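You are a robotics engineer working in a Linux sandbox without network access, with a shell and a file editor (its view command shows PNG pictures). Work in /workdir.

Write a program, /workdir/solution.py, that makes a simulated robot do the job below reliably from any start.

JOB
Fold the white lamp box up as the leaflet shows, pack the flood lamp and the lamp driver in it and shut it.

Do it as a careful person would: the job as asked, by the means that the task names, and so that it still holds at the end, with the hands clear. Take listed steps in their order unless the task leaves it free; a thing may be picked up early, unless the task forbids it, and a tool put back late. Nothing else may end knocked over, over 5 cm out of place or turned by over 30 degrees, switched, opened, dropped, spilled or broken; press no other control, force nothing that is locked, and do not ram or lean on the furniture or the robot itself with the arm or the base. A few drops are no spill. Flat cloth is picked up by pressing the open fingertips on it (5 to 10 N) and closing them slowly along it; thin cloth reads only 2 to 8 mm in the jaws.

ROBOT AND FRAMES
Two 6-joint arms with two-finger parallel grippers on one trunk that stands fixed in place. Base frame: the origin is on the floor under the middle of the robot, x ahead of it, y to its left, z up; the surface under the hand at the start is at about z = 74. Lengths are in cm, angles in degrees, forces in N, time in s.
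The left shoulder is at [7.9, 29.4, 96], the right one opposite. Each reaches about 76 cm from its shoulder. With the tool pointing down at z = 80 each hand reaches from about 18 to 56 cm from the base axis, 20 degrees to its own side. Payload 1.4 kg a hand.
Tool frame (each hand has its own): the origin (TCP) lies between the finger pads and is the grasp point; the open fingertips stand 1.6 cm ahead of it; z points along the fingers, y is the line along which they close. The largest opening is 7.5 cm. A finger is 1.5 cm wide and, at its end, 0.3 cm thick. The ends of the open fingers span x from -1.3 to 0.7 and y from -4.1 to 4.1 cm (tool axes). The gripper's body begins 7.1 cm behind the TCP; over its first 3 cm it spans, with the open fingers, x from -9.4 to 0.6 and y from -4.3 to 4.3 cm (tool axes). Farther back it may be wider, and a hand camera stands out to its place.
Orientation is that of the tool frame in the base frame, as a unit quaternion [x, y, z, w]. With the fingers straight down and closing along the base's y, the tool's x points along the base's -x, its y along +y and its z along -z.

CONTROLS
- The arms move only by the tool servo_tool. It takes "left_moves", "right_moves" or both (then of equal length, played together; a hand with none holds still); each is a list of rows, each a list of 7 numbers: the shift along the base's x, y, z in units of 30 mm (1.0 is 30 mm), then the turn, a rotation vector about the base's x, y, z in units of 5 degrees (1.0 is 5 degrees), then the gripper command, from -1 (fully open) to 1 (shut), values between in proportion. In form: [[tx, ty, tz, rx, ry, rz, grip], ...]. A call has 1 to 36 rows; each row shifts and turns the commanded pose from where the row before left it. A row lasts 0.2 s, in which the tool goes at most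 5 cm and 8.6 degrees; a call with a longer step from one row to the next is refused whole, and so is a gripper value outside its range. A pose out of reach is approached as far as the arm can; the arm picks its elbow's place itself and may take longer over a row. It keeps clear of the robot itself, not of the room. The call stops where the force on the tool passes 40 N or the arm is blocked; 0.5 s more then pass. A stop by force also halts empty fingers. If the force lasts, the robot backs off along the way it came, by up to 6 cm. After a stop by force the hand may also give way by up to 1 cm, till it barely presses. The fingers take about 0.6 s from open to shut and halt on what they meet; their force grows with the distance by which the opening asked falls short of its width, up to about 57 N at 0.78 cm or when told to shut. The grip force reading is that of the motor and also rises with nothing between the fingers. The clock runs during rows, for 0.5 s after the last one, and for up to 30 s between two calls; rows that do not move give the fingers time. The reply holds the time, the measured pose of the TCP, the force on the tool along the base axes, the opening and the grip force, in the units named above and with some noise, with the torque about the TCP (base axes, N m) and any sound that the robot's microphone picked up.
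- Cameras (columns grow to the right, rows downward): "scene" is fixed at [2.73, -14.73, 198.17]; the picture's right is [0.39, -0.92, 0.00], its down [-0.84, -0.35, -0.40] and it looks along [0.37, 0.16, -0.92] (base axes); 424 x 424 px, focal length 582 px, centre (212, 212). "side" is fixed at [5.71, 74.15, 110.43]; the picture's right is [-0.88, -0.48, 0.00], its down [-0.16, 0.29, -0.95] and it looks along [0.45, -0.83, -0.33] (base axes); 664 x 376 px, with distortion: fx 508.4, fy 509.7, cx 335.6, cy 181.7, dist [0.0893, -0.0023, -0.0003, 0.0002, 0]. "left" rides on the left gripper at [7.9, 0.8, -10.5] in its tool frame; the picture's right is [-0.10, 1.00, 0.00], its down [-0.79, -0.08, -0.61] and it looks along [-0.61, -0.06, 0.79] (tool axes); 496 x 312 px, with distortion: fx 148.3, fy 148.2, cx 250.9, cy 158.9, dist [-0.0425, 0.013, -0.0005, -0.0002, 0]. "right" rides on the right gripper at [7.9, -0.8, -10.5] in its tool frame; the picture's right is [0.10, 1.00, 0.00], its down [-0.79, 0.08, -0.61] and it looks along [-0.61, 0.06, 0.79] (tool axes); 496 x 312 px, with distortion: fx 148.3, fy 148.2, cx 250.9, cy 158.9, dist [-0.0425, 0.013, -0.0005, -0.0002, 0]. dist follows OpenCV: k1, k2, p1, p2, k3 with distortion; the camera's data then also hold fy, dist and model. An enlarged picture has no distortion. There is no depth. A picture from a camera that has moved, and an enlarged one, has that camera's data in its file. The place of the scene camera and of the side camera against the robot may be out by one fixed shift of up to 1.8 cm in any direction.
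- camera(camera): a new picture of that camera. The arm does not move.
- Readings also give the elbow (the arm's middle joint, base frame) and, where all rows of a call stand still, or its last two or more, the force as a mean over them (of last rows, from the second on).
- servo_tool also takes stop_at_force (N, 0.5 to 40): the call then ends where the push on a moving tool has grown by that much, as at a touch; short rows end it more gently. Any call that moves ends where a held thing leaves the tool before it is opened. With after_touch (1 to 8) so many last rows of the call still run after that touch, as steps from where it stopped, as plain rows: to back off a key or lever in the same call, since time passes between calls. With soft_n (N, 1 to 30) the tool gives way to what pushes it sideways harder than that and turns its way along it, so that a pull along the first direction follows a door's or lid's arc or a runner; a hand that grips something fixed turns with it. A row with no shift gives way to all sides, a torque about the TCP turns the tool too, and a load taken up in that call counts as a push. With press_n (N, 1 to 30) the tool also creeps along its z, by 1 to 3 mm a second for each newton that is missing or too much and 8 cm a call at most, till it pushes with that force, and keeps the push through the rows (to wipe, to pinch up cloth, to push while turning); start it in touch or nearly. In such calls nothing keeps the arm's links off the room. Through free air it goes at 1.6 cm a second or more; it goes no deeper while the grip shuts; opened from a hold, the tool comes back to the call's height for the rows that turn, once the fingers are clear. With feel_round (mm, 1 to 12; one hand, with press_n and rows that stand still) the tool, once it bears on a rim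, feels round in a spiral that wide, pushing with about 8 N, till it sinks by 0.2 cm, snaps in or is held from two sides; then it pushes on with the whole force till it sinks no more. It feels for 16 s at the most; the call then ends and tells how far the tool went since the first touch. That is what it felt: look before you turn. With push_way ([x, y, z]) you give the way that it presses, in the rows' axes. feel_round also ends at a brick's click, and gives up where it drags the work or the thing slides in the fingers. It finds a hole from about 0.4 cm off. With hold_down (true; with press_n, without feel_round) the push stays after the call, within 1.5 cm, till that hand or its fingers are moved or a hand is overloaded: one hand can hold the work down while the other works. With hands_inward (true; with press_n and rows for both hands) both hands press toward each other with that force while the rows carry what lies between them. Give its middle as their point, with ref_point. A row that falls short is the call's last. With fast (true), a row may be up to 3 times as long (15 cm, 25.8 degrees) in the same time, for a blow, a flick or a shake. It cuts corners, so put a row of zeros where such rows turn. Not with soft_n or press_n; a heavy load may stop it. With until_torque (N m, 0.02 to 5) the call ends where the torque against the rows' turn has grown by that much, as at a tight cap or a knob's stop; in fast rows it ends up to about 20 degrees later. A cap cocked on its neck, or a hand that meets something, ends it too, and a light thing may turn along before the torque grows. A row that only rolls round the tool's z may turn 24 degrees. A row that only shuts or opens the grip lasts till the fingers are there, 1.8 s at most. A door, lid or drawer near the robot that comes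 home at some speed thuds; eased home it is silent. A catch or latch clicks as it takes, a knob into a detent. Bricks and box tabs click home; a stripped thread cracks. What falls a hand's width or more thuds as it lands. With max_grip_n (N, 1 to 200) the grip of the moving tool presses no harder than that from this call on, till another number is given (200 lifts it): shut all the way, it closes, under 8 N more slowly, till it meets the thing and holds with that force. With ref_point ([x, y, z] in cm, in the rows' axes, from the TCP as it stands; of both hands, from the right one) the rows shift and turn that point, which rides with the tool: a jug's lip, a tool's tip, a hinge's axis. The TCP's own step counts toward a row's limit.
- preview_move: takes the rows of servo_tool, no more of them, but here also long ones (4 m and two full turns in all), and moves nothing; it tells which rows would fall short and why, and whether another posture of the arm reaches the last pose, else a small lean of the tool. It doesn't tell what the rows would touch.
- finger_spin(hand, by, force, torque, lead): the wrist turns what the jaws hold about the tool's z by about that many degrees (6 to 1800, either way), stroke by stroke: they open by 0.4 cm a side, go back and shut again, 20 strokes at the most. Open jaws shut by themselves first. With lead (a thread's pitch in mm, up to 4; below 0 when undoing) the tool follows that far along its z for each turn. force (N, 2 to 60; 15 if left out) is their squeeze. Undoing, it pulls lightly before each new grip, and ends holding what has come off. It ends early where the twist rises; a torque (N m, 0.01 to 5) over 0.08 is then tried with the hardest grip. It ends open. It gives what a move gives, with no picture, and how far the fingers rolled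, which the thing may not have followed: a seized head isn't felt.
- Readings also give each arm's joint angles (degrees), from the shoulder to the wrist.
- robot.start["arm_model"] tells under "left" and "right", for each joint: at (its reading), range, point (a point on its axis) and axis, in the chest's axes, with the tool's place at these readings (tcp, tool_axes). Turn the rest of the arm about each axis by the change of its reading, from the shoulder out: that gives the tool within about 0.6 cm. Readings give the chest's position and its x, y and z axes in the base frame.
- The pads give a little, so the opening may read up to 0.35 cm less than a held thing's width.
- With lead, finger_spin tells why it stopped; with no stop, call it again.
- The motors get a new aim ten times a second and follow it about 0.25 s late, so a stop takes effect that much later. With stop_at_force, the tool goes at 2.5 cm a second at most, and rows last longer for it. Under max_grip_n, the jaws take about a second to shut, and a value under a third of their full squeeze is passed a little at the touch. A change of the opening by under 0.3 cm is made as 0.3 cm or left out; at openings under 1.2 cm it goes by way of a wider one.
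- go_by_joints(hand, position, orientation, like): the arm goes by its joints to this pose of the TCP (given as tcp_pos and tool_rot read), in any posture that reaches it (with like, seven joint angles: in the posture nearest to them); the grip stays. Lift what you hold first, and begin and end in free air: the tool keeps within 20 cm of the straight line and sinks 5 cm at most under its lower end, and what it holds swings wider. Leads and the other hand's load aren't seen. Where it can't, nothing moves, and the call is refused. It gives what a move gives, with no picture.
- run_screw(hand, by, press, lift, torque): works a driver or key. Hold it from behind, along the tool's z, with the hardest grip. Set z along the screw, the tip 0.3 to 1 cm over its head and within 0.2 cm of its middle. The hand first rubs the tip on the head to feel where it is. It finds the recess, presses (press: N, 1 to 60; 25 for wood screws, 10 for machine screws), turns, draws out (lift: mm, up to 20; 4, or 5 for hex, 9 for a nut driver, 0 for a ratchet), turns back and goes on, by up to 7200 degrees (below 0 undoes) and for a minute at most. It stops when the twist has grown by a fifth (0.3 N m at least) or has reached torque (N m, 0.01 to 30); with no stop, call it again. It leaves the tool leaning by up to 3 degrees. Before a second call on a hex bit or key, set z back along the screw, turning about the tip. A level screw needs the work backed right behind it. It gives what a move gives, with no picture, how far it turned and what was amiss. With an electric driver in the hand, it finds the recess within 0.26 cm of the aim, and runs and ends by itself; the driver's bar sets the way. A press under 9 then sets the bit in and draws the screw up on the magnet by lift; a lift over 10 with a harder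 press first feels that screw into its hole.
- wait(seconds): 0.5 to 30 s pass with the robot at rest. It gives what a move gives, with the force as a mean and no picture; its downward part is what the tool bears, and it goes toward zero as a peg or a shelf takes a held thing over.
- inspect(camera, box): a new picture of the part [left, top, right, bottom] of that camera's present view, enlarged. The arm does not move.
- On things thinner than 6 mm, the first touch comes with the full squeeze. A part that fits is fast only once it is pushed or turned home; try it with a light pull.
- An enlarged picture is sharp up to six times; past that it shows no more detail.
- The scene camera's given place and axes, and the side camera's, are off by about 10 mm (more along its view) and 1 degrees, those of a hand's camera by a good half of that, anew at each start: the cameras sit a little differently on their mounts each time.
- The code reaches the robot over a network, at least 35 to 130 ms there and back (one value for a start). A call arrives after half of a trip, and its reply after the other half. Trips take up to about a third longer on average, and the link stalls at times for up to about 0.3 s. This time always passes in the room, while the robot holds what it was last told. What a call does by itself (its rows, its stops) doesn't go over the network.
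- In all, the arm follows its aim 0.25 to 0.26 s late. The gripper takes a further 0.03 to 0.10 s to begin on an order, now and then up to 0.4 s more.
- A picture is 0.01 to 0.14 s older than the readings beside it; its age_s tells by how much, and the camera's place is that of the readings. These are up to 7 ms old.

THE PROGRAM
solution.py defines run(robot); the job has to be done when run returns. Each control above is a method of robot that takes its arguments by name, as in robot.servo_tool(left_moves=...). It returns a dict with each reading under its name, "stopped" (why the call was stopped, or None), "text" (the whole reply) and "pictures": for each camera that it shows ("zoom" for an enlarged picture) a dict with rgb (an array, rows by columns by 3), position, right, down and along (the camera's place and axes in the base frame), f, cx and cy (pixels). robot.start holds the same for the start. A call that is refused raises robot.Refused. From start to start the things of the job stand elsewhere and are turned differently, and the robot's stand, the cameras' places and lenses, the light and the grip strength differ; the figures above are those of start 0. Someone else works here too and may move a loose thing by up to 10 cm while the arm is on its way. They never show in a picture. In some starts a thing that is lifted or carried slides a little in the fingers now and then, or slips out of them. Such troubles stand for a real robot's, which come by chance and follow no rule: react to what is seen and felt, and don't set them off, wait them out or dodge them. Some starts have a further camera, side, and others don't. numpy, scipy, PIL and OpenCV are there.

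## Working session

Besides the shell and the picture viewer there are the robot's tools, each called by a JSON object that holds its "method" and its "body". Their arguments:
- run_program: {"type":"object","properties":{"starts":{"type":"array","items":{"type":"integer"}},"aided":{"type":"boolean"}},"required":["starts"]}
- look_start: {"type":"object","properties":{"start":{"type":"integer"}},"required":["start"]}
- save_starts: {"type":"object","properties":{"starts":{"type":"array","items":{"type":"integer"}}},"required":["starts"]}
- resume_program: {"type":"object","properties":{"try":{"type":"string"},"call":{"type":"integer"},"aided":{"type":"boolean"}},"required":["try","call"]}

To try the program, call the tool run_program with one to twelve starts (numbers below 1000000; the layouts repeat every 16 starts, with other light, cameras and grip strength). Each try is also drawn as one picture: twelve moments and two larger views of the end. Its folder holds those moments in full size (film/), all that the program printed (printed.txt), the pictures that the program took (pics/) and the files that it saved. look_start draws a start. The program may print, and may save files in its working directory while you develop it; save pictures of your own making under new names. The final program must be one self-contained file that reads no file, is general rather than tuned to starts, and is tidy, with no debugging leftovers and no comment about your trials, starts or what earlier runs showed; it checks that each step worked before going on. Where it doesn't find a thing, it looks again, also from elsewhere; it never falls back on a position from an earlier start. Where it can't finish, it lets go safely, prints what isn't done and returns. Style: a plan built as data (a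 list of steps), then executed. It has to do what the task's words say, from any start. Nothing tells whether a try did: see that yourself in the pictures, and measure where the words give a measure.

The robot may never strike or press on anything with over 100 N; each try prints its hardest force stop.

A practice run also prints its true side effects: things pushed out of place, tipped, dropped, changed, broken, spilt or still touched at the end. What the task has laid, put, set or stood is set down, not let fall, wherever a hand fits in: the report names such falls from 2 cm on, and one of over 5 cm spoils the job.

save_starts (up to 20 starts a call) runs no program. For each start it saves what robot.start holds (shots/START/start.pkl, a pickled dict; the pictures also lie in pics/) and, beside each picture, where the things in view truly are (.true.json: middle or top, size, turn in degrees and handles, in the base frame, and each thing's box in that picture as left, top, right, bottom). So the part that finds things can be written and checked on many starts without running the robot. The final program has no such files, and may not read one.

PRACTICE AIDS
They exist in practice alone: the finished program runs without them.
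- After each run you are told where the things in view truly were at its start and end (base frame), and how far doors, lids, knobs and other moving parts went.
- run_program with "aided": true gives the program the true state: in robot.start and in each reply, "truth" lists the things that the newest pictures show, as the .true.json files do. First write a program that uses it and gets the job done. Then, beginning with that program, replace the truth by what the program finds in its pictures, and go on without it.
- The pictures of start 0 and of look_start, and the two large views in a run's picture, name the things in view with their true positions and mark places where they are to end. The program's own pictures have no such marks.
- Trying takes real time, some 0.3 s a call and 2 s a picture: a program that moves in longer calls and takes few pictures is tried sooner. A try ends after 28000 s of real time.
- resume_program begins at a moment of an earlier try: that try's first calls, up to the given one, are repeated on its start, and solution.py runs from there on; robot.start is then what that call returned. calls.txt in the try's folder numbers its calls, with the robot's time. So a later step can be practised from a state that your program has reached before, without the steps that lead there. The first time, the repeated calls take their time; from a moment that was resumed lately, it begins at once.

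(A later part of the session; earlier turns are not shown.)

```bash
cd /workdir && cat src/c_model.py src/d_view.py src/d_witems.py
```

```text
CARD = 0.2
HALF_WIDTH, HALF_LENGTH, HEIGHT = 5.1, 8.58, 6.19
EAR_HINGE, WING_HINGE, LID_DEPTH = 8.35, 7.75, 9.93


def mirrored(points, sx=1, sy=1):
    return [(sx * x, sy * y) for x, y in points]


def symmetric(half):
    return half + mirrored(half[::-1], sy=-1)


def cut_pattern():
    """The flat blank: for each panel its parent, a point on its crease, its outward way and its outline."""
    ear = [(5.3, 8.35), (5.3, 12.5), (5.7, 12.93), (9.6, 12.93), (11.05, 10.45), (11.15, 8.35)]
    wing = [(11.5, 7.75), (11.8, 9.2), (12.6, 10.5), (14.1, 12.1), (15.8, 12.98), (19.05, 12.98), (20.9, 7.75)]
    corner = [(24.55 + 2.3 * sin(a), 5.03 + 2.3 * cos(a)) for a in (0, 30, 60, 90)]
    notch = [(-11.27, 1.05), (-10.53, 0.74), (-10.22, 0.0)]
    panels = {
        'floor': (None, None, None, symmetric([(-5.1, 8.58), (5.1, 8.58)])),
        'back': ('floor', (5.1, 0), (1, 0), symmetric([(5.1, 8.35), (11.3, 8.35)])),
        'front': ('floor', (-5.1, 0), (-1, 0), symmetric([(-5.1, 8.35), (-11.27, 8.35)] + notch)),
        'lid': ('back', (11.3, 0), (1, 0), symmetric([(11.3, 7.75), (21.23, 7.75)])),
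        'tuck': ('lid', (21.23, 0), (1, 0), symmetric([(21.23, 7.33)] + corner))}
    for side, name in NAME.items():
        for part, parent, crease, outline in (
                ('front ear', 'front', 8.35, mirrored(ear, sx=-1)),
                ('back ear', 'back', 8.35, ear),
                ('wing', 'lid', 7.75, wing),
                ('outer', 'floor', 8.58, [(5.2, 8.58), (5.2, 14.77), (-5.2, 14.77), (-5.2, 8.58)]),
                ('top', name + ' outer', 14.77, [(4.9, 14.77), (4.9, 15.26), (-4.9, 15.26), (-4.9, 14.77)]),
                ('inner', name + ' top', 15.26, [(4.9, 15.26), (4.65, 21.15), (-4.65, 21.15), (-4.9, 15.26)])):
            panels[f'{name} {part}'] = (parent, (0, side * crease), (0, side), mirrored(outline, sy=side))
    return panels


PANELS = cut_pattern()


def folded(angles):
    """For each panel, the turn and the shift that take it from the flat blank to its place in the box frame."""
    places = {'floor': (np.eye(3), np.zeros(3))}
    for name, (parent, point, way, _) in list(PANELS.items())[1:]:
        point, fold = vec(*point, CARD / 2), turn(way[1] * angles[name], -way[0] * angles[name])
        axes, shift = places[parent]
        places[name] = axes @ fold, axes @ (point - fold @ point) + shift
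    return places


def on_panel(angles, name, point):
    """Where a point given in the flat blank has got to."""
    axes, shift = folded(angles)[name]
    return np.asarray(point, float) @ axes.T + shift


def rim(name, spacing):
    """Points along a panel's outline in the flat blank, with the outward direction at each."""
    outline = np.array(PANELS[name][3], float)
    sense = np.sign(cv2.contourArea(outline.astype(np.float32), True))
    points, ways = [], []
    for a, b in zip(outline, np.roll(outline, -1, axis=0)):
        length = np.linalg.norm(b - a)
        count = int(round(length / spacing))
        points += [(*(a + (b - a) * (k + 0.5) / count), CARD / 2) for k in range(count)]
        ways += [(sense * (b[1] - a[1]) / max(length, 1e-6), sense * (a[0] - b[0]) / max(length, 1e-6), 0)] * count
    return np.reshape(points, (-1, 3)), np.reshape(ways, (-1, 3))


def on_blank(points, margin=0.0):
    """Which of these points of the box frame lie on the flat blank, or within margin of it."""
    outlines = [np.float32(panel[3]) for panel in PANELS.values()]
    return np.array([max(cv2.pointPolygonTest(o, (float(p[0]), float(p[1])), True) for o in outlines) >= -margin for p in points])


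def blank_outline():
    points, ways = map(np.vstack, zip(*(rim(name, 0.35) for name in PANELS)))
    free = ~on_blank(points + 0.6 * ways, 0.4)
    return points[free], ways[free]


OUTLINE, OUTWARD = blank_outline()
MIDDLE = np.array([5.0, 0.0, 0.0])


class View:
    """A picture with its camera. axes holds the picture's right, down and viewing direction as columns."""

    def __init__(self, picture):
        self.rgb = np.asarray(picture['rgb'], np.float32)
        self.place = vec(*picture['position'])
        self.axes = Rotation.from_matrix(np.array([picture[k] for k in ('right', 'down', 'along')], float).T).as_matrix()
        self.focal = vec(picture['f'], picture.get('fy') or picture['f'])
        self.centre = vec(picture['cx'], picture['cy'])
        self.lens = vec(*picture['dist']) if picture.get('dist') is not None else np.zeros(5)
        red, green, _ = cv2.split(cv2.GaussianBlur(self.rgb, (0, 0), 0.8))
        self.green = (green - red) / (green + red + 6)
        self.light = self.rgb[..., 0].copy()
        self.clear = np.ones(self.light.shape, np.float32)

    def nudged(self, change):
        """The camera's place and axes after a small shift and turn."""
        return self.place + change[:3], turn(*change[3:6]) @ self.axes

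    def project(self, points, camera=None):
        """Pixel positions; far outside the picture for what lies behind or beside the camera."""
        place, axes = camera or (self.place, self.axes)
        local = (points - place) @ axes
        depth = np.maximum(local[..., 2], 0.4 * np.linalg.norm(local[..., :2], axis=-1) + 1e-6)
        x, y = local[..., 0] / depth, local[..., 1] / depth
        k1, k2, p1, p2, k3 = self.lens
        r2 = x * x + y * y
        scale = 1 + r2 * (k1 + r2 * (k2 + r2 * k3))
        bent = np.stack([x * scale + 2 * p1 * x * y + p2 * (r2 + 2 * x * x), y * scale + p1 * (r2 + 2 * y * y) + 2 * p2 * x * y], -1)
        return bent * self.focal + self.centre

    def on_level(self, pixels, z):
        """The points at height z that show at these pixels."""
        flat = cv2.undistortPoints(((pixels - self.centre) / self.focal).reshape(-1, 1, 2), np.eye(3), self.lens)
        rays = np.insert(flat.reshape(pixels.shape), 2, 1, axis=-1) @ self.axes.T
        return self.place + rays * (z - self.place[2]) / np.minimum(rays[..., 2:], -1e-3)

    @staticmethod
    def read(image, pixels):
        """Values at pixel positions, 0 outside the picture."""
        grid = (pixels.reshape(len(pixels), -1, 2) - 0.5).astype(np.float32)
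        return cv2.remap(image, grid[..., 0], grid[..., 1], cv2.INTER_LINEAR).reshape(pixels.shape[:-1] + image.shape[2:])

    def card(self):
        """1 where the picture shows something white, -1 where it shows the green table, else 0."""
        table = self.green > 0.14
        white = (self.green < 0.07) & (self.light > 0.6 * np.percentile(self.light, 97))
        return (white.astype(np.float32) - table) * self.clear


def table_grid(cell, xs=(0.0, 90.0), ys=(-66.0, 66.0), z=TABLE):
    x, y = np.meshgrid(np.arange(*xs, cell), np.arange(*ys, cell), indexing='ij')
    return np.stack([x, y, np.full_like(x, z)], -1)


def search_blank(view):
    """The best place for the flat blank in one picture, over all places and headings, and its score."""
    cell, half = 0.5, 52
    grid = table_grid(cell, (-10, 76), (-62, 62))
    seen = view.read(view.card(), view.project(grid))
    best = (0.0, None)
    for yaw in range(-180, 180, 3):
        shape = np.zeros((2 * half + 1, 2 * half + 1), np.uint8)
        for panel in PANELS.values():
            corners = (np.c_[panel[3], np.zeros(len(panel[3]))] - MIDDLE) @ turn(z=yaw).T / cell + half
            cv2.fillPoly(shape, [np.int32(corners[:, 1::-1].round())], 1)
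        inside = shape - cv2.erode(shape, np.ones((15, 15)))
        outside = cv2.dilate(shape, np.ones((11, 11))) - shape
        scores = [cv2.matchTemplate(seen, np.float32(band / band.sum()), cv2.TM_CCORR) for band in (inside, outside)]
        score = np.minimum(scores[0], -scores[1])
        i, j = np.unravel_index(np.argmax(score), score.shape)
        if score[i, j] > best[0]:
            best = (float(score[i, j]), Frame(*(grid[i + half, j + half] - turn(z=yaw) @ MIDDLE)[:2], yaw))
    return best


def image_normals(view, points, outward, along, camera):
    """Pixel positions of edge points, and the unit direction across the edge, pointing outward."""
    pixels = view.project(points, camera)
    tangent = view.project(points + 0.05 * along, camera) - pixels
    normal = np.c_[tangent[:, 1], -tangent[:, 0]] / (np.linalg.norm(tangent, axis=1)[:, None] + 1e-9)
    return pixels, normal * np.sign(np.sum((view.project(points + 0.05 * outward, camera) - pixels) * normal, axis=1))[:, None]


def fit_outline(view, blank):
    """Moves the camera till the flat blank's outline lies on the edges between card and table.

    Returns the camera's place and axes in the blank's frame, or None if too little of the outline fits.
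    """
    points, outward = blank.to_base(OUTLINE), OUTWARD @ blank.axes.T
    change, index = np.zeros(6), np.arange(len(points))
    for reach in (18, 12, 8, 5, 3, 3):
        pixels, normal = image_normals(view, points, outward, np.cross([0, 0, 1], outward), view.nudged(change))
        steps = np.arange(-reach - 4, reach + 4.1, 0.5)
        line = pixels[:, None] + normal[:, None] * steps[:, None]
        light, green, clear = (view.read(image, line) for image in (view.light, view.green, view.clear))
        drop = (light[:, 5:-11] - light[:, 11:-5]) / (light[:, :-16] + 20)
        drop *= (green[:, 16:] > 0.12) & (green[:, :-16] < 0.08) & (clear[:, 16:] * clear[:, :-16] > 0.99)
        best = np.argmax(drop * (1 - 0.5 * np.abs(steps[8:-8]) / reach), axis=1)
        found = drop[index, best] > 0.25
        if found.sum() < 60:
            return None
        near = np.arange(-5, 6)
        slope = np.maximum(light[index[:, None], best[:, None] + 7 + near] - light[index[:, None], best[:, None] + 9 + near], 0) ** 2
        target = pixels + normal * (steps[8:-8][best] + 0.5 * slope @ near / (slope.sum(axis=1) + 1e-9))[:, None]

        def misfit(c):
            across = np.sum((view.project(points[found], view.nudged(c)) - target[found]) * normal[found], axis=1)
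            return np.r_[across, c * vec(0.3, 0.3, 0.3, 0.1, 0.1, 0.1)]
        result = least_squares(misfit, change, loss='cauchy', f_scale=max(0.4, reach / 8))
        change = result.x
    if np.sum(np.abs(result.fun[:-6]) < 0.7) < max(110, 0.8 * found.sum()):
        return None
    place, axes = view.nudged(change)
    return blank.from_base(place), blank.axes.T @ axes


LAMP, DRIVER = 'flood lamp', 'lamp driver'
SIZE = {LAMP: vec(5.6, 5.0, 2.4), DRIVER: vec(7.0, 3.2, 1.8)}
ROUNDING = {LAMP: 0.55, DRIVER: 0.25}
COMPASS = np.array([(cos(a), sin(a)) for a in range(0, 360, 15)])


class Item(NamedTuple):
    """The lamp or the driver as seen: its place, its size along that frame's axes, and how badly that fits."""
    frame: Frame
    size: np.ndarray
    misfit: float


def fit_item(view, name, size, reach, middle, scale):
    """Fits a rounded block to a silhouette, given by how far it reaches in each direction of the picture."""
    core = corners((-0.5, 0.5), (-0.5, 0.5), (0, 1)) * (size - 2 * ROUNDING[name]) + [0, 0, ROUNDING[name]]

    def misfit(values):
        return ((view.project(Frame(*values).to_base(core)) @ COMPASS.T).max(axis=0) - reach) / scale + ROUNDING[name]
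    result = min((least_squares(misfit, [*middle[:2], yaw], x_scale=[1, 1, 15], max_nfev=12) for yaw in (0, 60, 120)),
                 key=lambda fit: fit.cost)
    return Item(Frame(*result.x), size, float(np.sqrt(np.mean(result.fun ** 2))))


def spot_of(view, pixel):
    """The point just above the table that shows at this pixel, and the pixels to a cm there."""
    middle = view.on_level(pixel, TABLE + 1)
    return middle, view.focal[0] / ((middle - view.place) @ view.axes[:, 2])


def solid_things(view):
    """What is neither table nor card."""
    bright = (view.green < 0.11) & (view.light > 0.6 * np.percentile(view.light, 99))
    _, labels, stats, middles = cv2.connectedComponentsWithStats(np.uint8(bright), connectivity=4)
    large = [k for k in np.flatnonzero(stats[1:, 4] > 30) + 1 if stats[k, 4] > 30 * spot_of(view, middles[k])[1] ** 2]
    grain = np.ones((1 + 2 * int(1 + view.focal[0] / 300),) * 2, np.uint8)
    solid = (view.green < 0.11) & (cv2.dilate(np.uint8(np.isin(labels, large)), grain) == 0)
    return cv2.morphologyEx(np.uint8(solid), cv2.MORPH_OPEN, grain) | (view.clear == 0)


def find_items(view):
    """The lamp and the driver, by name, as far as this picture shows them."""
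    found = {}
    for contour in cv2.findContours(solid_things(view), cv2.RETR_LIST, cv2.CHAIN_APPROX_NONE)[0]:
        pixels = contour[:, 0] + 0.5
        reach = (pixels @ COMPASS.T).max(axis=0) + 0.3
        middle, scale = spot_of(view, (pixels.min(axis=0) + pixels.max(axis=0)) / 2)
        if not (4 < (reach[:12] + reach[12:]).max() / scale < 16 and 8 < middle[0] < 65 and -64 < middle[1] < 54) \
                or cv2.contourArea(contour, True) > 0 or view.read(view.clear, pixels).min() < 0.7 \
                or pixels.min() < 1 or np.any(pixels.max(axis=0) > np.array(view.light.shape[::-1]) - 1):
            continue
        name, item = min(((name, fit_item(view, name, SIZE[name], reach, middle, scale)) for name in SIZE), key=lambda fit: fit[1].misfit)
        if item.misfit < (found[name].misfit if name in found else 0.2 + 0.5 / scale):
            found[name] = item
    return found
```

```bash
cd /workdir && cat src/e_eyes.py src/e_track.py src/f_job.py
```

```text
FINGER = ((1.6, -0.5, 0.27), (-1.0, -3.1, 0.7), (-2.6, -5.2, 1.3), (-4.3, -9.0, 2.0), (-7.0, -9.8, 2.5))


def hand_parts(gap, whole):
    """Convex pieces of a hand in its tool frame: those its own camera sees, or the whole of it."""
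    parts = [np.vstack([corners((x, 0.6), (k * gap / 2, k * (gap / 2 + thick)), (z,)) for z, x, thick in pair])
             for k in (1, -1) for pair in zip(FINGER, FINGER[1:])]
    parts.append(corners((-9.8, 0.8), (-4.8, 4.8), (-5.6, -9.5)))
    if whole:
        parts += [corners((-7.6, -1.1), (-3.3, 3.3), (-9, -21)), corners((-2, 8), (-1.4, 1.4), (-11.4, -13)),
                  corners((7, 10.8), (-2.2, 2.2), (-10, -13.7))]
    return parts


class HandCamera:
    """A hand's camera: its mount as told, and what has been learned about the mount's error."""

    def __init__(self, arm, picture):
        view = View(picture)
        self.arm, self.error = arm, np.zeros(6)
        self.place, self.axes = (view.place - arm.place) @ arm.axes, arm.axes.T @ view.axes

    def mount(self, error):
        return self.place + error[:3], turn(*error[3:]) @ self.axes

    def joints(self, view):
        """The arm's joint readings when this picture was taken."""
        axes = view.axes @ self.axes.T
        return inverse(self.arm.side, view.place - axes @ self.place, axes)[0]

    def pose(self, joints, joint_errors, mount_error):
        place, axes = forward(self.arm.side, joints + joint_errors)[:2]
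        mount_place, mount_axes = self.mount(mount_error)
        return place + axes @ mount_place, axes @ mount_axes


class Eyes:
    """Takes pictures, learns the errors of joints and camera mounts from them, and finds things."""

    def __init__(self, robot, arms):
        self.robot, self.arms = robot, arms
        self.cameras = {side: HandCamera(arms[side], robot.start['pictures'][NAME[side]]) for side in NAME}
        self.sightings, self.blanks = [], []

    def look(self, side, part=None):
        """A new picture of a hand's camera, placed where the camera truly is, with the hands masked."""
        camera = self.cameras[side]
        if part:
            view = View(self.robot.inspect(camera=NAME[side], box=part)['pictures']['zoom'])
        else:
            view = View(self.robot.camera(camera=NAME[side])['pictures'][NAME[side]])
        view.side, view.joints = side, camera.joints(view)
        self.place(view)
        for arm in self.arms.values():
            self.mask(view, arm, whole=arm.side != side)
        return view

    def place(self, view):
        camera = self.cameras[view.side]
        view.place, view.axes = camera.pose(view.joints, camera.arm.errors, camera.error)

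    @staticmethod
    def mask(view, arm, whole):
        place, axes, joints, _ = forward(arm.side, (arm.joints if whole else view.joints) + arm.errors)
        parts = [part @ axes.T + place for part in hand_parts(arm.gap, whole)]
        if whole:
            cube = corners(*[(-3.6, 3.6)] * 3)
            parts += [cube + a + (b - a) * t for a, b in zip(joints[2:4], joints[3:5]) for t in np.linspace(0, 1, 6)]
        hidden = np.zeros(view.light.shape, np.uint8)
        for part in parts:
            if np.max((part - view.place) @ view.axes[:, 2] / np.linalg.norm(part - view.place, axis=1)) > 0.4:
                cv2.fillConvexPoly(hidden, cv2.convexHull(np.int32(view.project(part))), 1)
        view.clear[cv2.dilate(hidden, np.ones((7, 7))) > 0] = 0

    def find_blank(self, views, guess=None):
        """The flat blank's place from pictures taken while it lay still. Each of them also calibrates its arm."""
        seen = []
        for view in views:
            fit = guess and fit_outline(view, guess)
            if not fit:
                score, rough = search_blank(view)
                fit = score > 0.25 and fit_outline(view, rough)
            if fit:
                axes = view.axes @ fit[1].T
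                yaw = np.degrees(np.arctan2(axes[1, 0], axes[0, 0]))
                guess = Frame(*(view.place - turn(z=yaw) @ fit[0])[:2], yaw)
                seen.append((view.side, view.joints, *fit, len(self.blanks)))
        if not seen:
            return None
        self.sightings += seen
        self.blanks.append(vec(guess.x, guess.y, guess.yaw))
        self.calibrate()
        for view in views:
            self.place(view)
        return Frame(*self.blanks[-1])

    def calibrate(self):
        spread = vec(1.0, 1.5, 1.5, 2.0, 2.0, 3.0, 0.4, 0.4, 0.4, 0.4, 0.4, 0.4)

        def misfit(values):
            errors, blanks = dict(zip(NAME, values[:24].reshape(2, 12))), [Frame(*b) for b in values[24:].reshape(-1, 3)]
            terms = [errors[side] / spread for side in NAME]
            for side, joints, place, axes, when in self.sightings:
                told_place, told_axes = self.cameras[side].pose(joints, errors[side][:6], errors[side][6:])
                terms += [(blanks[when].to_base(place) - told_place) / 0.18, turn_of(blanks[when].axes @ axes @ told_axes.T) / 0.35]
            return np.concatenate(terms)
        first = np.concatenate([np.r_[self.arms[side].errors, self.cameras[side].error] for side in NAME] + self.blanks)
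        result = least_squares(misfit, first, loss='soft_l1', f_scale=2.0, max_nfev=12)
        for side, errors in zip(NAME, result.x[:24].reshape(2, 12)):
            self.arms[side].correct(errors[:6])
            self.cameras[side].error = errors[6:]
        self.blanks = list(result.x[24:].reshape(-1, 3))
        self.fit = result.fun


NAMES = list(PANELS)
CREASES = NAMES[1:]
SPACING, TURNS = 0.4, 12


def panel_rims():
    """Points along all cut edges and creases of the flat blank: place, direction, panel, and whether on that panel's crease."""
    rows = []
    for index, name in enumerate(NAMES):
        for point, way in zip(*rim(name, SPACING)):
            beyond = [other for other in NAMES if other != name
                      and cv2.pointPolygonTest(np.float32(PANELS[other][3]), tuple(map(float, (point + 0.08 * way)[:2])), False) > 0]
            if not any(PANELS[other][0] == name for other in beyond):
                rows.append((point, np.cross([0, 0, 1], way), index, PANELS[name][0] in beyond))
    return tuple(map(np.array, zip(*rows)))


def panel_map():
    """For each square millimetre of the flat blank, the number of its panel."""
    numbers = np.full((600, 600), -1, np.int16)
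    for index, name in enumerate(NAMES):
        cv2.fillPoly(numbers, [np.int32(np.round(np.array(PANELS[name][3])[:, ::-1] * 10 + 300))], index)
    return numbers


RIM, ALONG_RIM, RIM_PANEL, ON_CREASE = panel_rims()
PANEL_MAP = panel_map()
BORDER, BORDER_PANEL = map(np.concatenate, zip(*(
    ([(*(a + (b - a) * share), CARD / 2) for a, b in zip(outline, np.roll(outline, -1, axis=0)) for share in (0, 1 / 3, 2 / 3)], [index] * 3 * len(outline))
    for index, outline in enumerate(np.array(panel[3]) for panel in PANELS.values()))))


class Shape:
    """The box in the base frame, for a state: x, y, heading and the angles of all creases."""

    def __init__(self, state):
        box, places = Frame(*state[:3]), folded(dict(zip(CREASES, state[3:])))
        self.axes = box.axes @ np.array([places[name][0] for name in NAMES])
        self.shifts = box.to_base([places[name][1] for name in NAMES])
        self.points = self.placed(RIM, RIM_PANEL)
        self.sharp = ~ON_CREASE | (np.abs(np.r_[0, state[3:]][RIM_PANEL]) > 25)

    def placed(self, points, panels):
        return np.einsum('nij,nj->ni', self.axes[panels], points) + self.shifts[panels]

    def visible(self, eye):
        """Which rim points no other panel hides."""
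        local = (np.vstack([eye, self.points])[None] - self.shifts[:, None]) @ self.axes - [0, 0, CARD / 2]
        rays = local[:, 1:] - local[:, :1]
        share = -local[:, :1, 2] / (rays[..., 2] + 1e-9)
        panel, point = np.nonzero((share > 0) & (share < 1 - 0.45 / np.linalg.norm(self.points - eye, axis=1)))
        cells = np.clip((local[panel, 0, :2] + share[panel, point, None] * rays[panel, point, :2]) * 10 + 300.5, 0, 599).astype(int)
        seen = self.sharp.copy()
        seen[point[(PANEL_MAP[cells[:, 0], cells[:, 1]] == panel) & (panel != RIM_PANEL[point])]] = False
        return seen


def edge_filters():
    y, x = np.mgrid[-8:9, -8:9]
    for angle in np.arange(TURNS) * 180 / TURNS:
        along, across = x * cos(angle) + y * sin(angle), y * cos(angle) - x * sin(angle)
        kernel = across * np.exp(-0.5 * (along / 3) ** 2 - 0.5 * across ** 2)
        yield np.float32(2 * kernel / np.abs(kernel).sum())


class Evidence:
    """What a picture says about the box: its straight edges in each direction, and where something white hides the table."""

    def __init__(self, view, table):
        self.view, self.nudge = view, np.zeros(6)
        white = np.percentile(view.light, 97)
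        shade = np.log(view.light + 0.2 * white)
        steps = np.array([np.abs(cv2.filter2D(shade, -1, kernel)) for kernel in edge_filters()])
        steps = np.maximum(steps - 0.6 * steps.max(axis=0), 0) * 2.5
        faint = max(0.03, 5 * np.median(steps.max(axis=0)[view.light > 0.5 * white]))
        self.edges = np.log1p((steps / faint) ** 2).clip(0, 6).astype(np.float32)
        self.near_edge = np.array([cv2.GaussianBlur(cv2.dilate(np.minimum(layer / 1.4, 1), np.ones((3, 3))), (0, 0), 0.8) for layer in self.edges])
        height, width = view.light.shape
        ground = view.on_level(np.dstack(np.meshgrid(np.arange(2.0, width, 4), np.arange(2.0, height, 4))), TABLE)
        on_table = cv2.resize(View.read(table.room, table.cells(ground) + 0.5), (width, height)) > 1.5
        self.hiding = (np.float32((view.green < 0.07) & (view.light > 0.35 * white) & on_table) - (view.green > 0.14)) * view.clear

    def trace(self, shape):
        """The visible rim points: their numbers, pixels, direction in the picture, apparent length in cm and pixels to a cm."""
        camera = self.view.nudged(self.nudge)
        index = np.flatnonzero(shape.visible(camera[0]))
        pixels = self.view.project(shape.points[index], camera)
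        inside = self.view.read(self.view.clear, np.vstack([pixels, [0, 0]]))[:-1] > 0.99
        index, pixels = index[inside], pixels[inside]
        ways = self.view.project(shape.placed(RIM[index] + 0.1 * ALONG_RIM[index], RIM_PANEL[index]), camera) - pixels
        rays = shape.points[index] - camera[0]
        scale = self.view.focal[0] / np.linalg.norm(rays, axis=1)
        facing = np.abs(np.sum(shape.axes[RIM_PANEL[index], :, 2] * rays, axis=1)) / np.linalg.norm(rays, axis=1)
        length = SPACING * np.minimum(np.linalg.norm(ways, axis=1) * 10 / scale, 1) * np.minimum(0.5 + 4 * facing, 1)
        return index, pixels, np.degrees(np.arctan2(ways[:, 1], ways[:, 0])), length, scale

    @staticmethod
    def read(layers, pixels, directions):
        layer = np.round(directions * TURNS / 180).astype(int) % TURNS
        return layers[layer, np.clip(pixels[..., 1].astype(int), 0, layers.shape[1] - 1), np.clip(pixels[..., 0].astype(int), 0, layers.shape[2] - 1)]

    def silhouette(self, shape):
        border = np.int32((self.view.project(shape.placed(BORDER, BORDER_PANEL), self.view.nudged(self.nudge)) - 0.5) * 16)
        covered = np.zeros(self.hiding.shape, np.uint8)
        for index in range(len(NAMES)):
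            cv2.fillPoly(covered, [border[BORDER_PANEL == index]], 1, shift=4)
        return covered

    def score(self, shape):
        """How well the shape agrees with the picture, in cm of edge."""
        _, pixels, directions, length, _ = self.trace(shape)
        edges = length @ (self.read(self.near_edge, pixels, directions) - 0.35)
        return edges + cv2.sumElems(cv2.bitwise_and(self.hiding, self.hiding, mask=self.silhouette(shape)))[0] / self.scale ** 2

    def matches(self, shape, reach):
        """For each visible rim point with an edge within reach (cm): its number, that edge's pixel, its normal and its weight."""
        index, pixels, directions, length, scale = self.trace(shape)
        normals, shares = np.c_[-sin(directions), cos(directions)], np.linspace(-1, 1, 31)
        line = pixels[:, None] + normals[:, None] * (np.maximum(reach * scale, 2.5)[:, None] * shares)[..., None]
        edges = self.read(self.edges, line, directions[:, None])
        best = np.argmax(edges * (1 - 0.6 * np.abs(shares)), axis=1)
        rows = np.arange(len(index))
        near = edges ** 4 * (np.linalg.norm(line - line[rows, best, None], axis=2) < 1.6) + 1e-9
        targets = np.sum(line * near[..., None], axis=1) / near.sum(axis=1)[:, None]
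        found = edges[rows, best] > 0.7
        return index[found], targets[found], (normals / np.hypot(0.6, 0.12 * scale)[:, None])[found], length[found] / 2.5


class Fit:
    """Fits the state of the box to some pictures."""

    def __init__(self, views, table, expected, spread):
        self.pictures = [Evidence(view, table) for view in views]
        self.expected, self.spread, self.state = expected, spread, expected.copy()
        for picture in self.pictures:
            picture.scale = picture.view.focal[0] / min(np.linalg.norm(picture.view.place - Frame(*expected[:3]).origin) ** 2 / 25, 25)

    def score(self, state):
        shape = Shape(state)
        return sum(picture.score(shape) for picture in self.pictures) - np.sum(np.log1p(((state - self.expected) / self.spread) ** 2))

    def choose(self, changes):
        best = max(changes, key=lambda change: self.score(self.state + change))
        self.state = self.state + best
        return best.any()

    def shift(self, sizes):
        """Moves and turns the whole box, in ever smaller steps."""
        for size in sizes:
            steps = np.eye(len(self.state))[:3] * vec(size, size, 4 * size)[:, None]
            for _ in range(8):
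                if not self.choose([0 * steps[0], *steps, *-steps]):
                    break

    def scan(self, name, angles):
        number = 3 + CREASES.index(name)
        self.choose(np.outer(np.r_[0, angles - self.state[number]], np.eye(len(self.state))[number]))

    def refine(self, reaches):
        """Least squares on the distances between rims and edges, with the cameras allowed to be a little off."""
        start, count = self.state.copy(), len(self.state)
        middle = np.r_[np.where(np.abs(start - self.expected) < 2 * self.spread, self.expected, start), np.zeros(6 * len(self.pictures))]
        spread = np.r_[self.spread, np.tile(CAMERA_SPREAD, len(self.pictures))]
        for reach in reaches:
            shape = Shape(self.state)
            matches = [picture.matches(shape, reach) for picture in self.pictures]

            def misfit(values):
                points = Shape(values[:count]).points
                return np.concatenate([np.sum((picture.view.project(points[index], picture.view.nudged(nudge)) - targets) * normals, axis=1)
                                       for picture, nudge, (index, targets, normals, _) in zip(self.pictures, values[count:].reshape(-1, 6), matches)])
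            values = np.r_[self.state, np.ravel([picture.nudge for picture in self.pictures])]
            errors, lengths = misfit(values), np.concatenate([match[3] for match in matches])
            slopes = np.array([misfit(values + 0.01 * step) - errors for step in np.diag(spread)]).T * 100
            change, off = np.zeros(len(values)), (values - middle) / spread
            for _ in range(6):
                weights = lengths / (1 + ((errors + slopes @ change) / max(1.2, 3 * reach)) ** 2)
                change = -np.linalg.solve(slopes.T * weights @ slopes + np.eye(len(values)), slopes.T * weights @ errors + off)
            values += change * spread
            self.state = values[:count]
            for picture, nudge in zip(self.pictures, values[count:].reshape(-1, 6)):
                picture.nudge = nudge

    def stray(self):
        """The share of the silhouette that lies on bare table."""
        shape = Shape(self.state)
        inside = np.concatenate([picture.hiding[cv2.erode(picture.silhouette(shape), np.ones((3, 3))) > 0] for picture in self.pictures])
        return (np.sum(inside < 0) + 1) / (np.sum(inside != 0) + 1)


CAMERA_SPREAD = vec(0.25, 0.25, 0.25, 0.5, 0.5, 0.5)
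class Table:
    """What the pictures have shown of the table: where it is bare, and where its near edge runs."""

    def __init__(self, views, blank):
        self.grid = table_grid(1.0)
        bare = np.zeros(self.grid.shape[:2], bool)
        for view in views:
            bare |= view.read(view.card(), view.project(self.grid)) < -0.9
        bare = cv2.medianBlur(np.uint8(bare), 3)
        self.edge = float(np.percentile(np.argmax(bare[:, 26:106], axis=0), 30))
        self.bare = cv2.morphologyEx(bare | self.covered([blank], 1.0), cv2.MORPH_CLOSE, np.ones((11, 11)))
        self.bare[self.grid[..., 0] < self.edge] = 0
        self.room = cv2.distanceTransform(self.bare, cv2.DIST_L2, 5)
        ahead = self.bare | (self.grid[..., 0] < self.edge + 8) | (np.abs(self.grid[..., 1]) > 40)
        self.room_ahead = cv2.distanceTransform(np.uint8(ahead), cv2.DIST_L2, 5)

    def cells(self, points):
        return (np.asarray(points)[..., 1::-1] - self.grid[0, 0, 1::-1]).astype(np.float32)

    def covered(self, frames, margin):
        """The cells that the flat blank covers, or nearly, in any of these places."""
        outside = np.ones(self.grid.shape[:2], np.uint8)
        for frame in frames:
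            for panel in PANELS.values():
                cv2.fillPoly(outside, [np.int32(self.cells(frame.to_base(np.c_[panel[3], np.zeros(len(panel[3]))])).round())], 0)
        return np.uint8(cv2.distanceTransform(outside, cv2.DIST_L2, 5) <= margin)

    def read(self, image, points):
        return View.read(image, self.cells(np.reshape(points, (-1, 3))) + 0.5).min()

    def clearance(self, frame):
        return self.read(self.room_ahead, frame.to_base(OUTLINE))

    def has_room(self, pose):
        """Whether the fingertips are over bare table, and the hand clear of what stands behind."""
        return self.read(self.room, pose.tip) > 2.5 and self.read(self.room_ahead, pose.tip + pose.axes @ vec(-9.8, 0, -5.9)) > 1

    def backed_off(self, frame, clearance):
        """The frame, drawn toward the robot till the flat blank is that far from whatever stands behind it."""
        for back in np.arange(0, 20, 0.25):
            drawn = Frame(frame.x - back, frame.y, frame.yaw)
            if self.clearance(drawn) >= clearance:
                return drawn
        return frame

    def route(self, start, goal):
        """Places of the blank on its way to the goal."""
        first, last, spin = start.to_base(MIDDLE), goal.to_base(MIDDLE), wrap(goal.yaw - start.yaw)
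        count = int(max(abs(spin) / 5, np.linalg.norm(last - first) / 2)) + 1
        route = [start]
        for k in range(1, count + 1):
            yaw = start.yaw + spin * k / count
            frame = Frame(*(first + (last - first) * k / count - turn(z=yaw) @ MIDDLE)[:2], yaw)
            route.append(self.backed_off(frame, min(2.5, self.clearance(start) + 0.5 * k)))
        return route


BASE = Frame()
FINGER_HALF = 0.3


class Job:
    """The robot, and what it knows of the box and the things."""

    def __init__(self, robot):
        self.robot, self.arms = robot, Arms(robot)
        self.eyes = Eyes(robot, self.arms)
        self.box, self.angles = None, dict.fromkeys(list(PANELS)[1:], 0.0)
        self.table, self.goal, self.items, self.packed, self.locked = None, None, {}, set(), set()
        self.hold, self.way_out = None, []

    def go(self, ways, frame=None, **pace):
        """Moves the hands through poses, given as such or as the arguments of Frame.pose."""
        frame = frame or self.box
        return self.arms.move({side: [pose if isinstance(pose, Pose) else frame.pose(side, *pose) for pose in way]
                               for side, way in ways.items()}, **pace)

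    def both(self, way, frame=None, **pace):
        return self.go({side: way for side in NAME}, frame, **pace)

    def stand_by(self, side):
        """A pose up and out of the way."""
        return BASE.pose(side, 32, 24, 16, gap=self.arms[side].aim.gap)

    def let_go(self):
        """The hand that steadies the box leaves it."""
        if self.hold:
            side, self.hold = self.hold[0], None
            self.go({side: self.way_out}, step=3, max_grip_n=200)

    def steady(self, side, way_in, grip, way_out=None, other=None, frame=None):
        """One hand takes hold of the box, unless it has that hold already, while the other goes to its own start."""
        if self.hold == (side, way_in):
            return
        self.let_go()
        frame = frame or self.box
        self.go({side: way_in[:-1], **({-side: [other]} if other else {})}, frame)
        self.go({side: way_in[-1:]}, frame, step=2)
        self.go({side: grip}, frame, step=0.45, max_grip_n=20)
        self.hold, self.way_out = (side, way_in), [frame.pose(side, *pose) for pose in way_out or way_in[::-1]]
        self.see()
```

```bash
cd /workdir && cat src/f_kblank.py src/f_litems.py
```

```text
NOOKS = [(vec(x, side * y, 0), vec(cos(opening), side * sin(opening), 0)) for side in NAME
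         for x, y, opening in ((5.65, 13.45, 45), (-5.65, 13.45, 135), (11.65, 10, 84), (21.65, 7.8, 50))] + [(vec(-10.7, 0, 0), vec(-1, 0, 0))]
STROKE_POSTURES = [(yaw, ahead, -3) for ahead in (0, -15, 15, -30) for yaw in (0, -30, 30)]
LOOKOUTS = ((32, 17, 20, 0, -5, 5), (42, 33, 15, 0, -22, 0), (29, 30, 15, 0, 12, 0), (40, 12, 17, 0, -20, 10))


def look_from(job, pose, frame=BASE):
    job.both([(*pose, WIDEST)], frame, step=4.5)
    return [job.eyes.look(side) for side in NAME]


def over_blank(blank):
    x, y, _ = blank.to_base(MIDDLE)
    return Frame(np.clip(x, 30, 40), np.clip(y, -9, 9))


def survey(job):
    """Finds the flat blank, calibrates both arms on it from several postures, and maps the table."""
    views, blank = [], None
    for number, pose in enumerate(LOOKOUTS):
        if number < 2 or not blank:
            views += look_from(job, pose)
            blank = blank or job.eyes.find_blank(views[-2:])
    if not blank:
        return
    close = [view for pose in ((2, 16, 14, 0, -32, 5), (0, 13, 13, 20, -12, 35), (-1, 13, 13, -50, 0, 22))
             for view in look_from(job, pose, over_blank(blank))]
    job.box = job.eyes.find_blank(close, blank) or blank
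    for view in views:
        job.eyes.place(view)
    job.table = Table(views + close, job.box)
    note_items(job, views + close)
    side = LEFT if wrap(job.box.yaw) > 0 else RIGHT
    job.goal = job.table.backed_off(Frame(max(34, job.table.edge + 12), -4 * side, 88 * side), 2.5)


def plan_stroke(job, route):
    """Two opposite nooks in the flat blank's outline by which the hands can take it farthest along the route."""
    def reach(side, frames, half, posture):
        poses = (frame.pose(side, 0, half + 0.5, 0, *posture) for frame in frames)
        return next((k for k, (frame, pose) in enumerate(zip(frames, poses))
                     if abs(wrap(frame.yaw)) > 68 or not (job.table.has_room(pose) and job.arms[side].allows(pose))), len(frames))
    plans = []
    for (left, left_opening), (right, right_opening) in permutations(NOOKS, 2):
        half = np.linalg.norm(left - right) / 2
        line = (left - right) / (2 * half)
        if half < 11 or min(line @ left_opening, -line @ right_opening) < cos(40):
            continue
        yaw = np.degrees(np.arctan2(-line[0], line[1]))
        frames = [frame.moved(*(left + right)[:2] / 2, yaw) for frame in route]
        postures = {side: max(STROKE_POSTURES, key=lambda posture: reach(side, frames, half, posture)) for side in NAME}
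        openings = {LEFT: route[0].axes @ left_opening, RIGHT: route[0].axes @ right_opening}
        plans.append((frames[:min(reach(side, frames, half, postures[side]) for side in NAME)], half, postures, openings))
    return max(plans, key=lambda plan: (len(plan[0]), -max((abs(wrap(frame.yaw)) for frame in plan[0]), default=0)))


def stroke(job, frames, half, postures, openings):
    """Two fingertips slide on the table with the blank between them."""
    def pose(side, frame, squeeze, press, away=0.0, z=0.0):
        seated = frame.pose(side, 0, half, z, *postures[side], 0, (0, -squeeze, -press))
        return seated._replace(tip=seated.tip + away * openings[side])
    job.go({side: [pose(side, frames[0], 0, 0, 2, z) for z in (7, 1)] for side in NAME})
    job.go({side: [pose(side, frames[0], *stage) for stage in ((0, 0, 2), (0, 5, 2), (5, 5, 0))] for side in NAME}, step=0.45)
    ways = {}
    for side in NAME:
        way = [pose(side, frame, 4, 5) for frame in frames]
        pulls = np.gradient([pose.tip for pose in way], axis=0)
        pulls *= 3 / np.maximum(np.linalg.norm(pulls, axis=1, keepdims=True), 0.3)
        ways[side] = [pose._replace(push=pose.push + pull) for pose, pull in zip(way, pulls)] + [way[-1]]
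    job.go(ways, step=1.0)
    now = {side: arm.pose()._replace(gap=0.0) for side, arm in job.arms.items()}
    line = (now[LEFT].tip - now[RIGHT].tip) / (2 * half)
    job.go({side: [pose._replace(tip=pose.tip + side * away * line + vec(0, 0, up)) for away, up in ((0.5, 0), (1.5, 0.8), (2, 8))]
            for side, pose in now.items()}, step=1.5)


def place_blank(job):
    """Takes the flat blank toward its place, crosswise before the robot."""
    route = job.table.route(job.box, job.goal)
    frames, *grip = plan_stroke(job, route)
    if len(frames) < 2:
        raise Trouble('the hands cannot reach the flat blank')
    stroke(job, frames, *grip)
    guess = route[len(frames) - 1]
    for pose, frame in [((1, 13, 12, 0, -8, 15), over_blank(guess))] + [(pose, BASE) for pose in LOOKOUTS]:
        blank = job.eyes.find_blank(look_from(job, pose, frame), guess)
        if blank:
            job.box = blank
            return
    raise Trouble('the flat blank is not to be seen')


def blank_placed(job):
    return abs(wrap(job.goal.yaw - job.box.yaw)) < 8 and abs(job.goal.x - job.box.x) < 2.5 and abs(job.goal.y - job.box.y) < 3.5
PACKING_LEAN = -35
PICKING_LEANS = [(ahead, out) for out in (0, -12, 12, -22, 22) for ahead in (-25, -10, 5, -40, 20, 35)]
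PACKED_AT = {LAMP: (0.2, 2.3), DRIVER: (0.2, -3.6)}


def note_items(job, views):
    """Keeps the clearest sighting of the lamp and of the driver."""
    for view in views:
        for name, item in find_items(view).items():
            if name not in job.items or item.misfit < job.items[name].misfit:
                job.items[name] = item


def locate(job, name):
    """The item as last seen, or else as seen from one lookout after another."""
    for pose in LOOKOUTS:
        if name not in job.items:
            job.go({side: [job.stand_by(side)] for side in NAME})
            note_items(job, look_from(job, pose))
    if name not in job.items:
        raise Trouble(f'the {name} is not to be seen')
    return job.items[name]


def grasp(job, item, leans):
    """The handiest way to take the item across a width that fits: the hand, a frame on the item and the hand's posture."""
    side = LEFT if item.frame.y > 0 else RIGHT
    frames = [item.frame.moved(0, 0, yaw) for yaw in (0, 90, 180, 270) if item.size[1 - yaw // 90 % 2] < 6]
    frames.sort(key=lambda frame: abs(wrap(frame.yaw + 25 * side)))
    return next(((side, frame, (0, *lean)) for lean in leans for frame in frames
                 if all(job.arms[side].allows(frame.pose(side, 0, 0, z, 0, *lean)) for z in (0, 9))), None)


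def look_closely(job, side, name):
    view = job.eyes.look(side)
    middle = view.project(job.items.pop(name).frame.to_base([0, 0, 1]))
    left, top = np.clip(middle - [80, 50], 0, [336, 212]).astype(int).tolist()
    item = find_items(job.eyes.look(side, [left, top, left + 160, top + 100])).get(name) or find_items(view).get(name)
    if item:
        job.items[name] = item
    return item


def pick(job, name, leans):
    """Takes the item off the table. Returns the hand and its lean ahead, or None if it has not got it."""
    planned = grasp(job, locate(job, name), leans)
    if not planned:
        raise Trouble(f'the {name} is out of reach')
    side, hover, posture = planned
    job.go({side: [(0, 0, 9, *posture, WIDEST)], -side: [job.stand_by(-side)]}, hover, step=4.5)
    item = look_closely(job, side, name)
    seen = item and grasp(job, item, [posture[1:]])
    if not seen or seen[0] != side or np.linalg.norm(seen[1].origin - hover.origin) > 3:
        return None
    frame, opening = seen[1], min(SIZE[name][1] + 2.5, WIDEST)
    low = 0.9 + abs(sin(posture[2]))
    job.go({side: [(0, 0, z, *posture, opening) for z in (7, 4)]}, frame)
    job.go({side: [(0, 0, low, *posture, opening)]}, frame, step=1.0)
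    job.go({side: [(0, 0, low, *posture)] * 7 + [(0, 0, 2.7, *posture)]}, frame, step=1.0, carrying=True, max_grip_n=40)
    if holds(job, side, name):
        return side, posture[1]
    drop_hold(job, side)
    return None


def holds(job, side, name):
    return any(-0.7 < job.arms[side].gap - width < 0.4 for width in SIZE[name][:2])


def drop_hold(job, side):
    """The hand opens and rises from where it is."""
    here = job.arms[side].aim._replace(gap=WIDEST, push=np.zeros(3))
    job.go({side: [here] * 4 + [here._replace(tip=vec(*here.tip[:2], max(here.tip[2], TABLE + 10)))]}, max_grip_n=200)


def set_down(job, side, frame, z, lean):
    opening = job.arms[side].gap + 1
    job.go({side: [(0, 0, z + 2, 0, lean)]}, frame, step=1.5, carrying=True)
    job.go({side: [(0, 0, z, 0, lean)] * 2}, frame, step=0.5, carrying=True)
    job.go({side: [(0, 0, z, 0, lean, 0, opening)] * 4 + [(-0.3, 0, z + 3, 0, lean, 0, opening)]}, frame, step=1.0, max_grip_n=200)
    job.go({side: [(-2, 0, 10, 0, lean, 0, opening)]}, frame)


def busy_cells(job):
    """Where on the table the blank and the hands will pass."""
    grid = job.table.grid
    return job.table.covered(job.table.route(job.box, job.goal), 6.5) | (np.hypot(grid[..., 0] - 37, grid[..., 1]) < 30)


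def parked(job, name):
    item = job.items.get(name)
    return bool(item and grasp(job, item, [(PACKING_LEAN, 0)]) and not job.table.read(np.float32(busy_cells(job)), item.frame.origin))


def park(job, name):
    """Sets the item aside, where it is out of the way and handy."""
    locate(job, name)
    held = not parked(job, name) and pick(job, name, PICKING_LEANS)
    if not held:
        return
    side, lean = held
    grid, item = job.table.grid, job.items.pop(name)
    spots = grid[(busy_cells(job) == 0) & (job.table.room > 6) & (grid[..., 0] > 35) & (grid[..., 0] < 54)]
    spot = Frame(*min(spots, key=lambda point: np.linalg.norm(point[:2] - [41, 33 * side]), default=(41, 33 * side))[:2])
    if job.go({side: [(0, 0, 2.7, 0, lean)]}, spot, step=2.5, carrying=True) and holds(job, side, name):
        set_down(job, side, spot, 0.8, lean)
        job.items[name] = item._replace(frame=spot)
    else:
        drop_hold(job, side)


def pack(job, name):
    job.let_go()
    held = pick(job, name, [(PACKING_LEAN, 0)])
    if not held:
        return
    side, lean = held
    del job.items[name]
    spot, lifted = job.box.moved(*PACKED_AT[name]), job.arms[side].aim
    way = [lifted._replace(tip=lifted.tip + vec(0, 0, 3)), (-1, 16, 8.7, 0, lean), (-0.5, 0, 8.7, 0, lean)]
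    if job.go({side: way}, spot, step=2.5, carrying=True) and holds(job, side, name):
        set_down(job, side, spot, 1.1, lean)
        job.packed.add(name)
    else:
        drop_hold(job, side)
    job.go({side: [job.stand_by(side)]})
    job.see()
```

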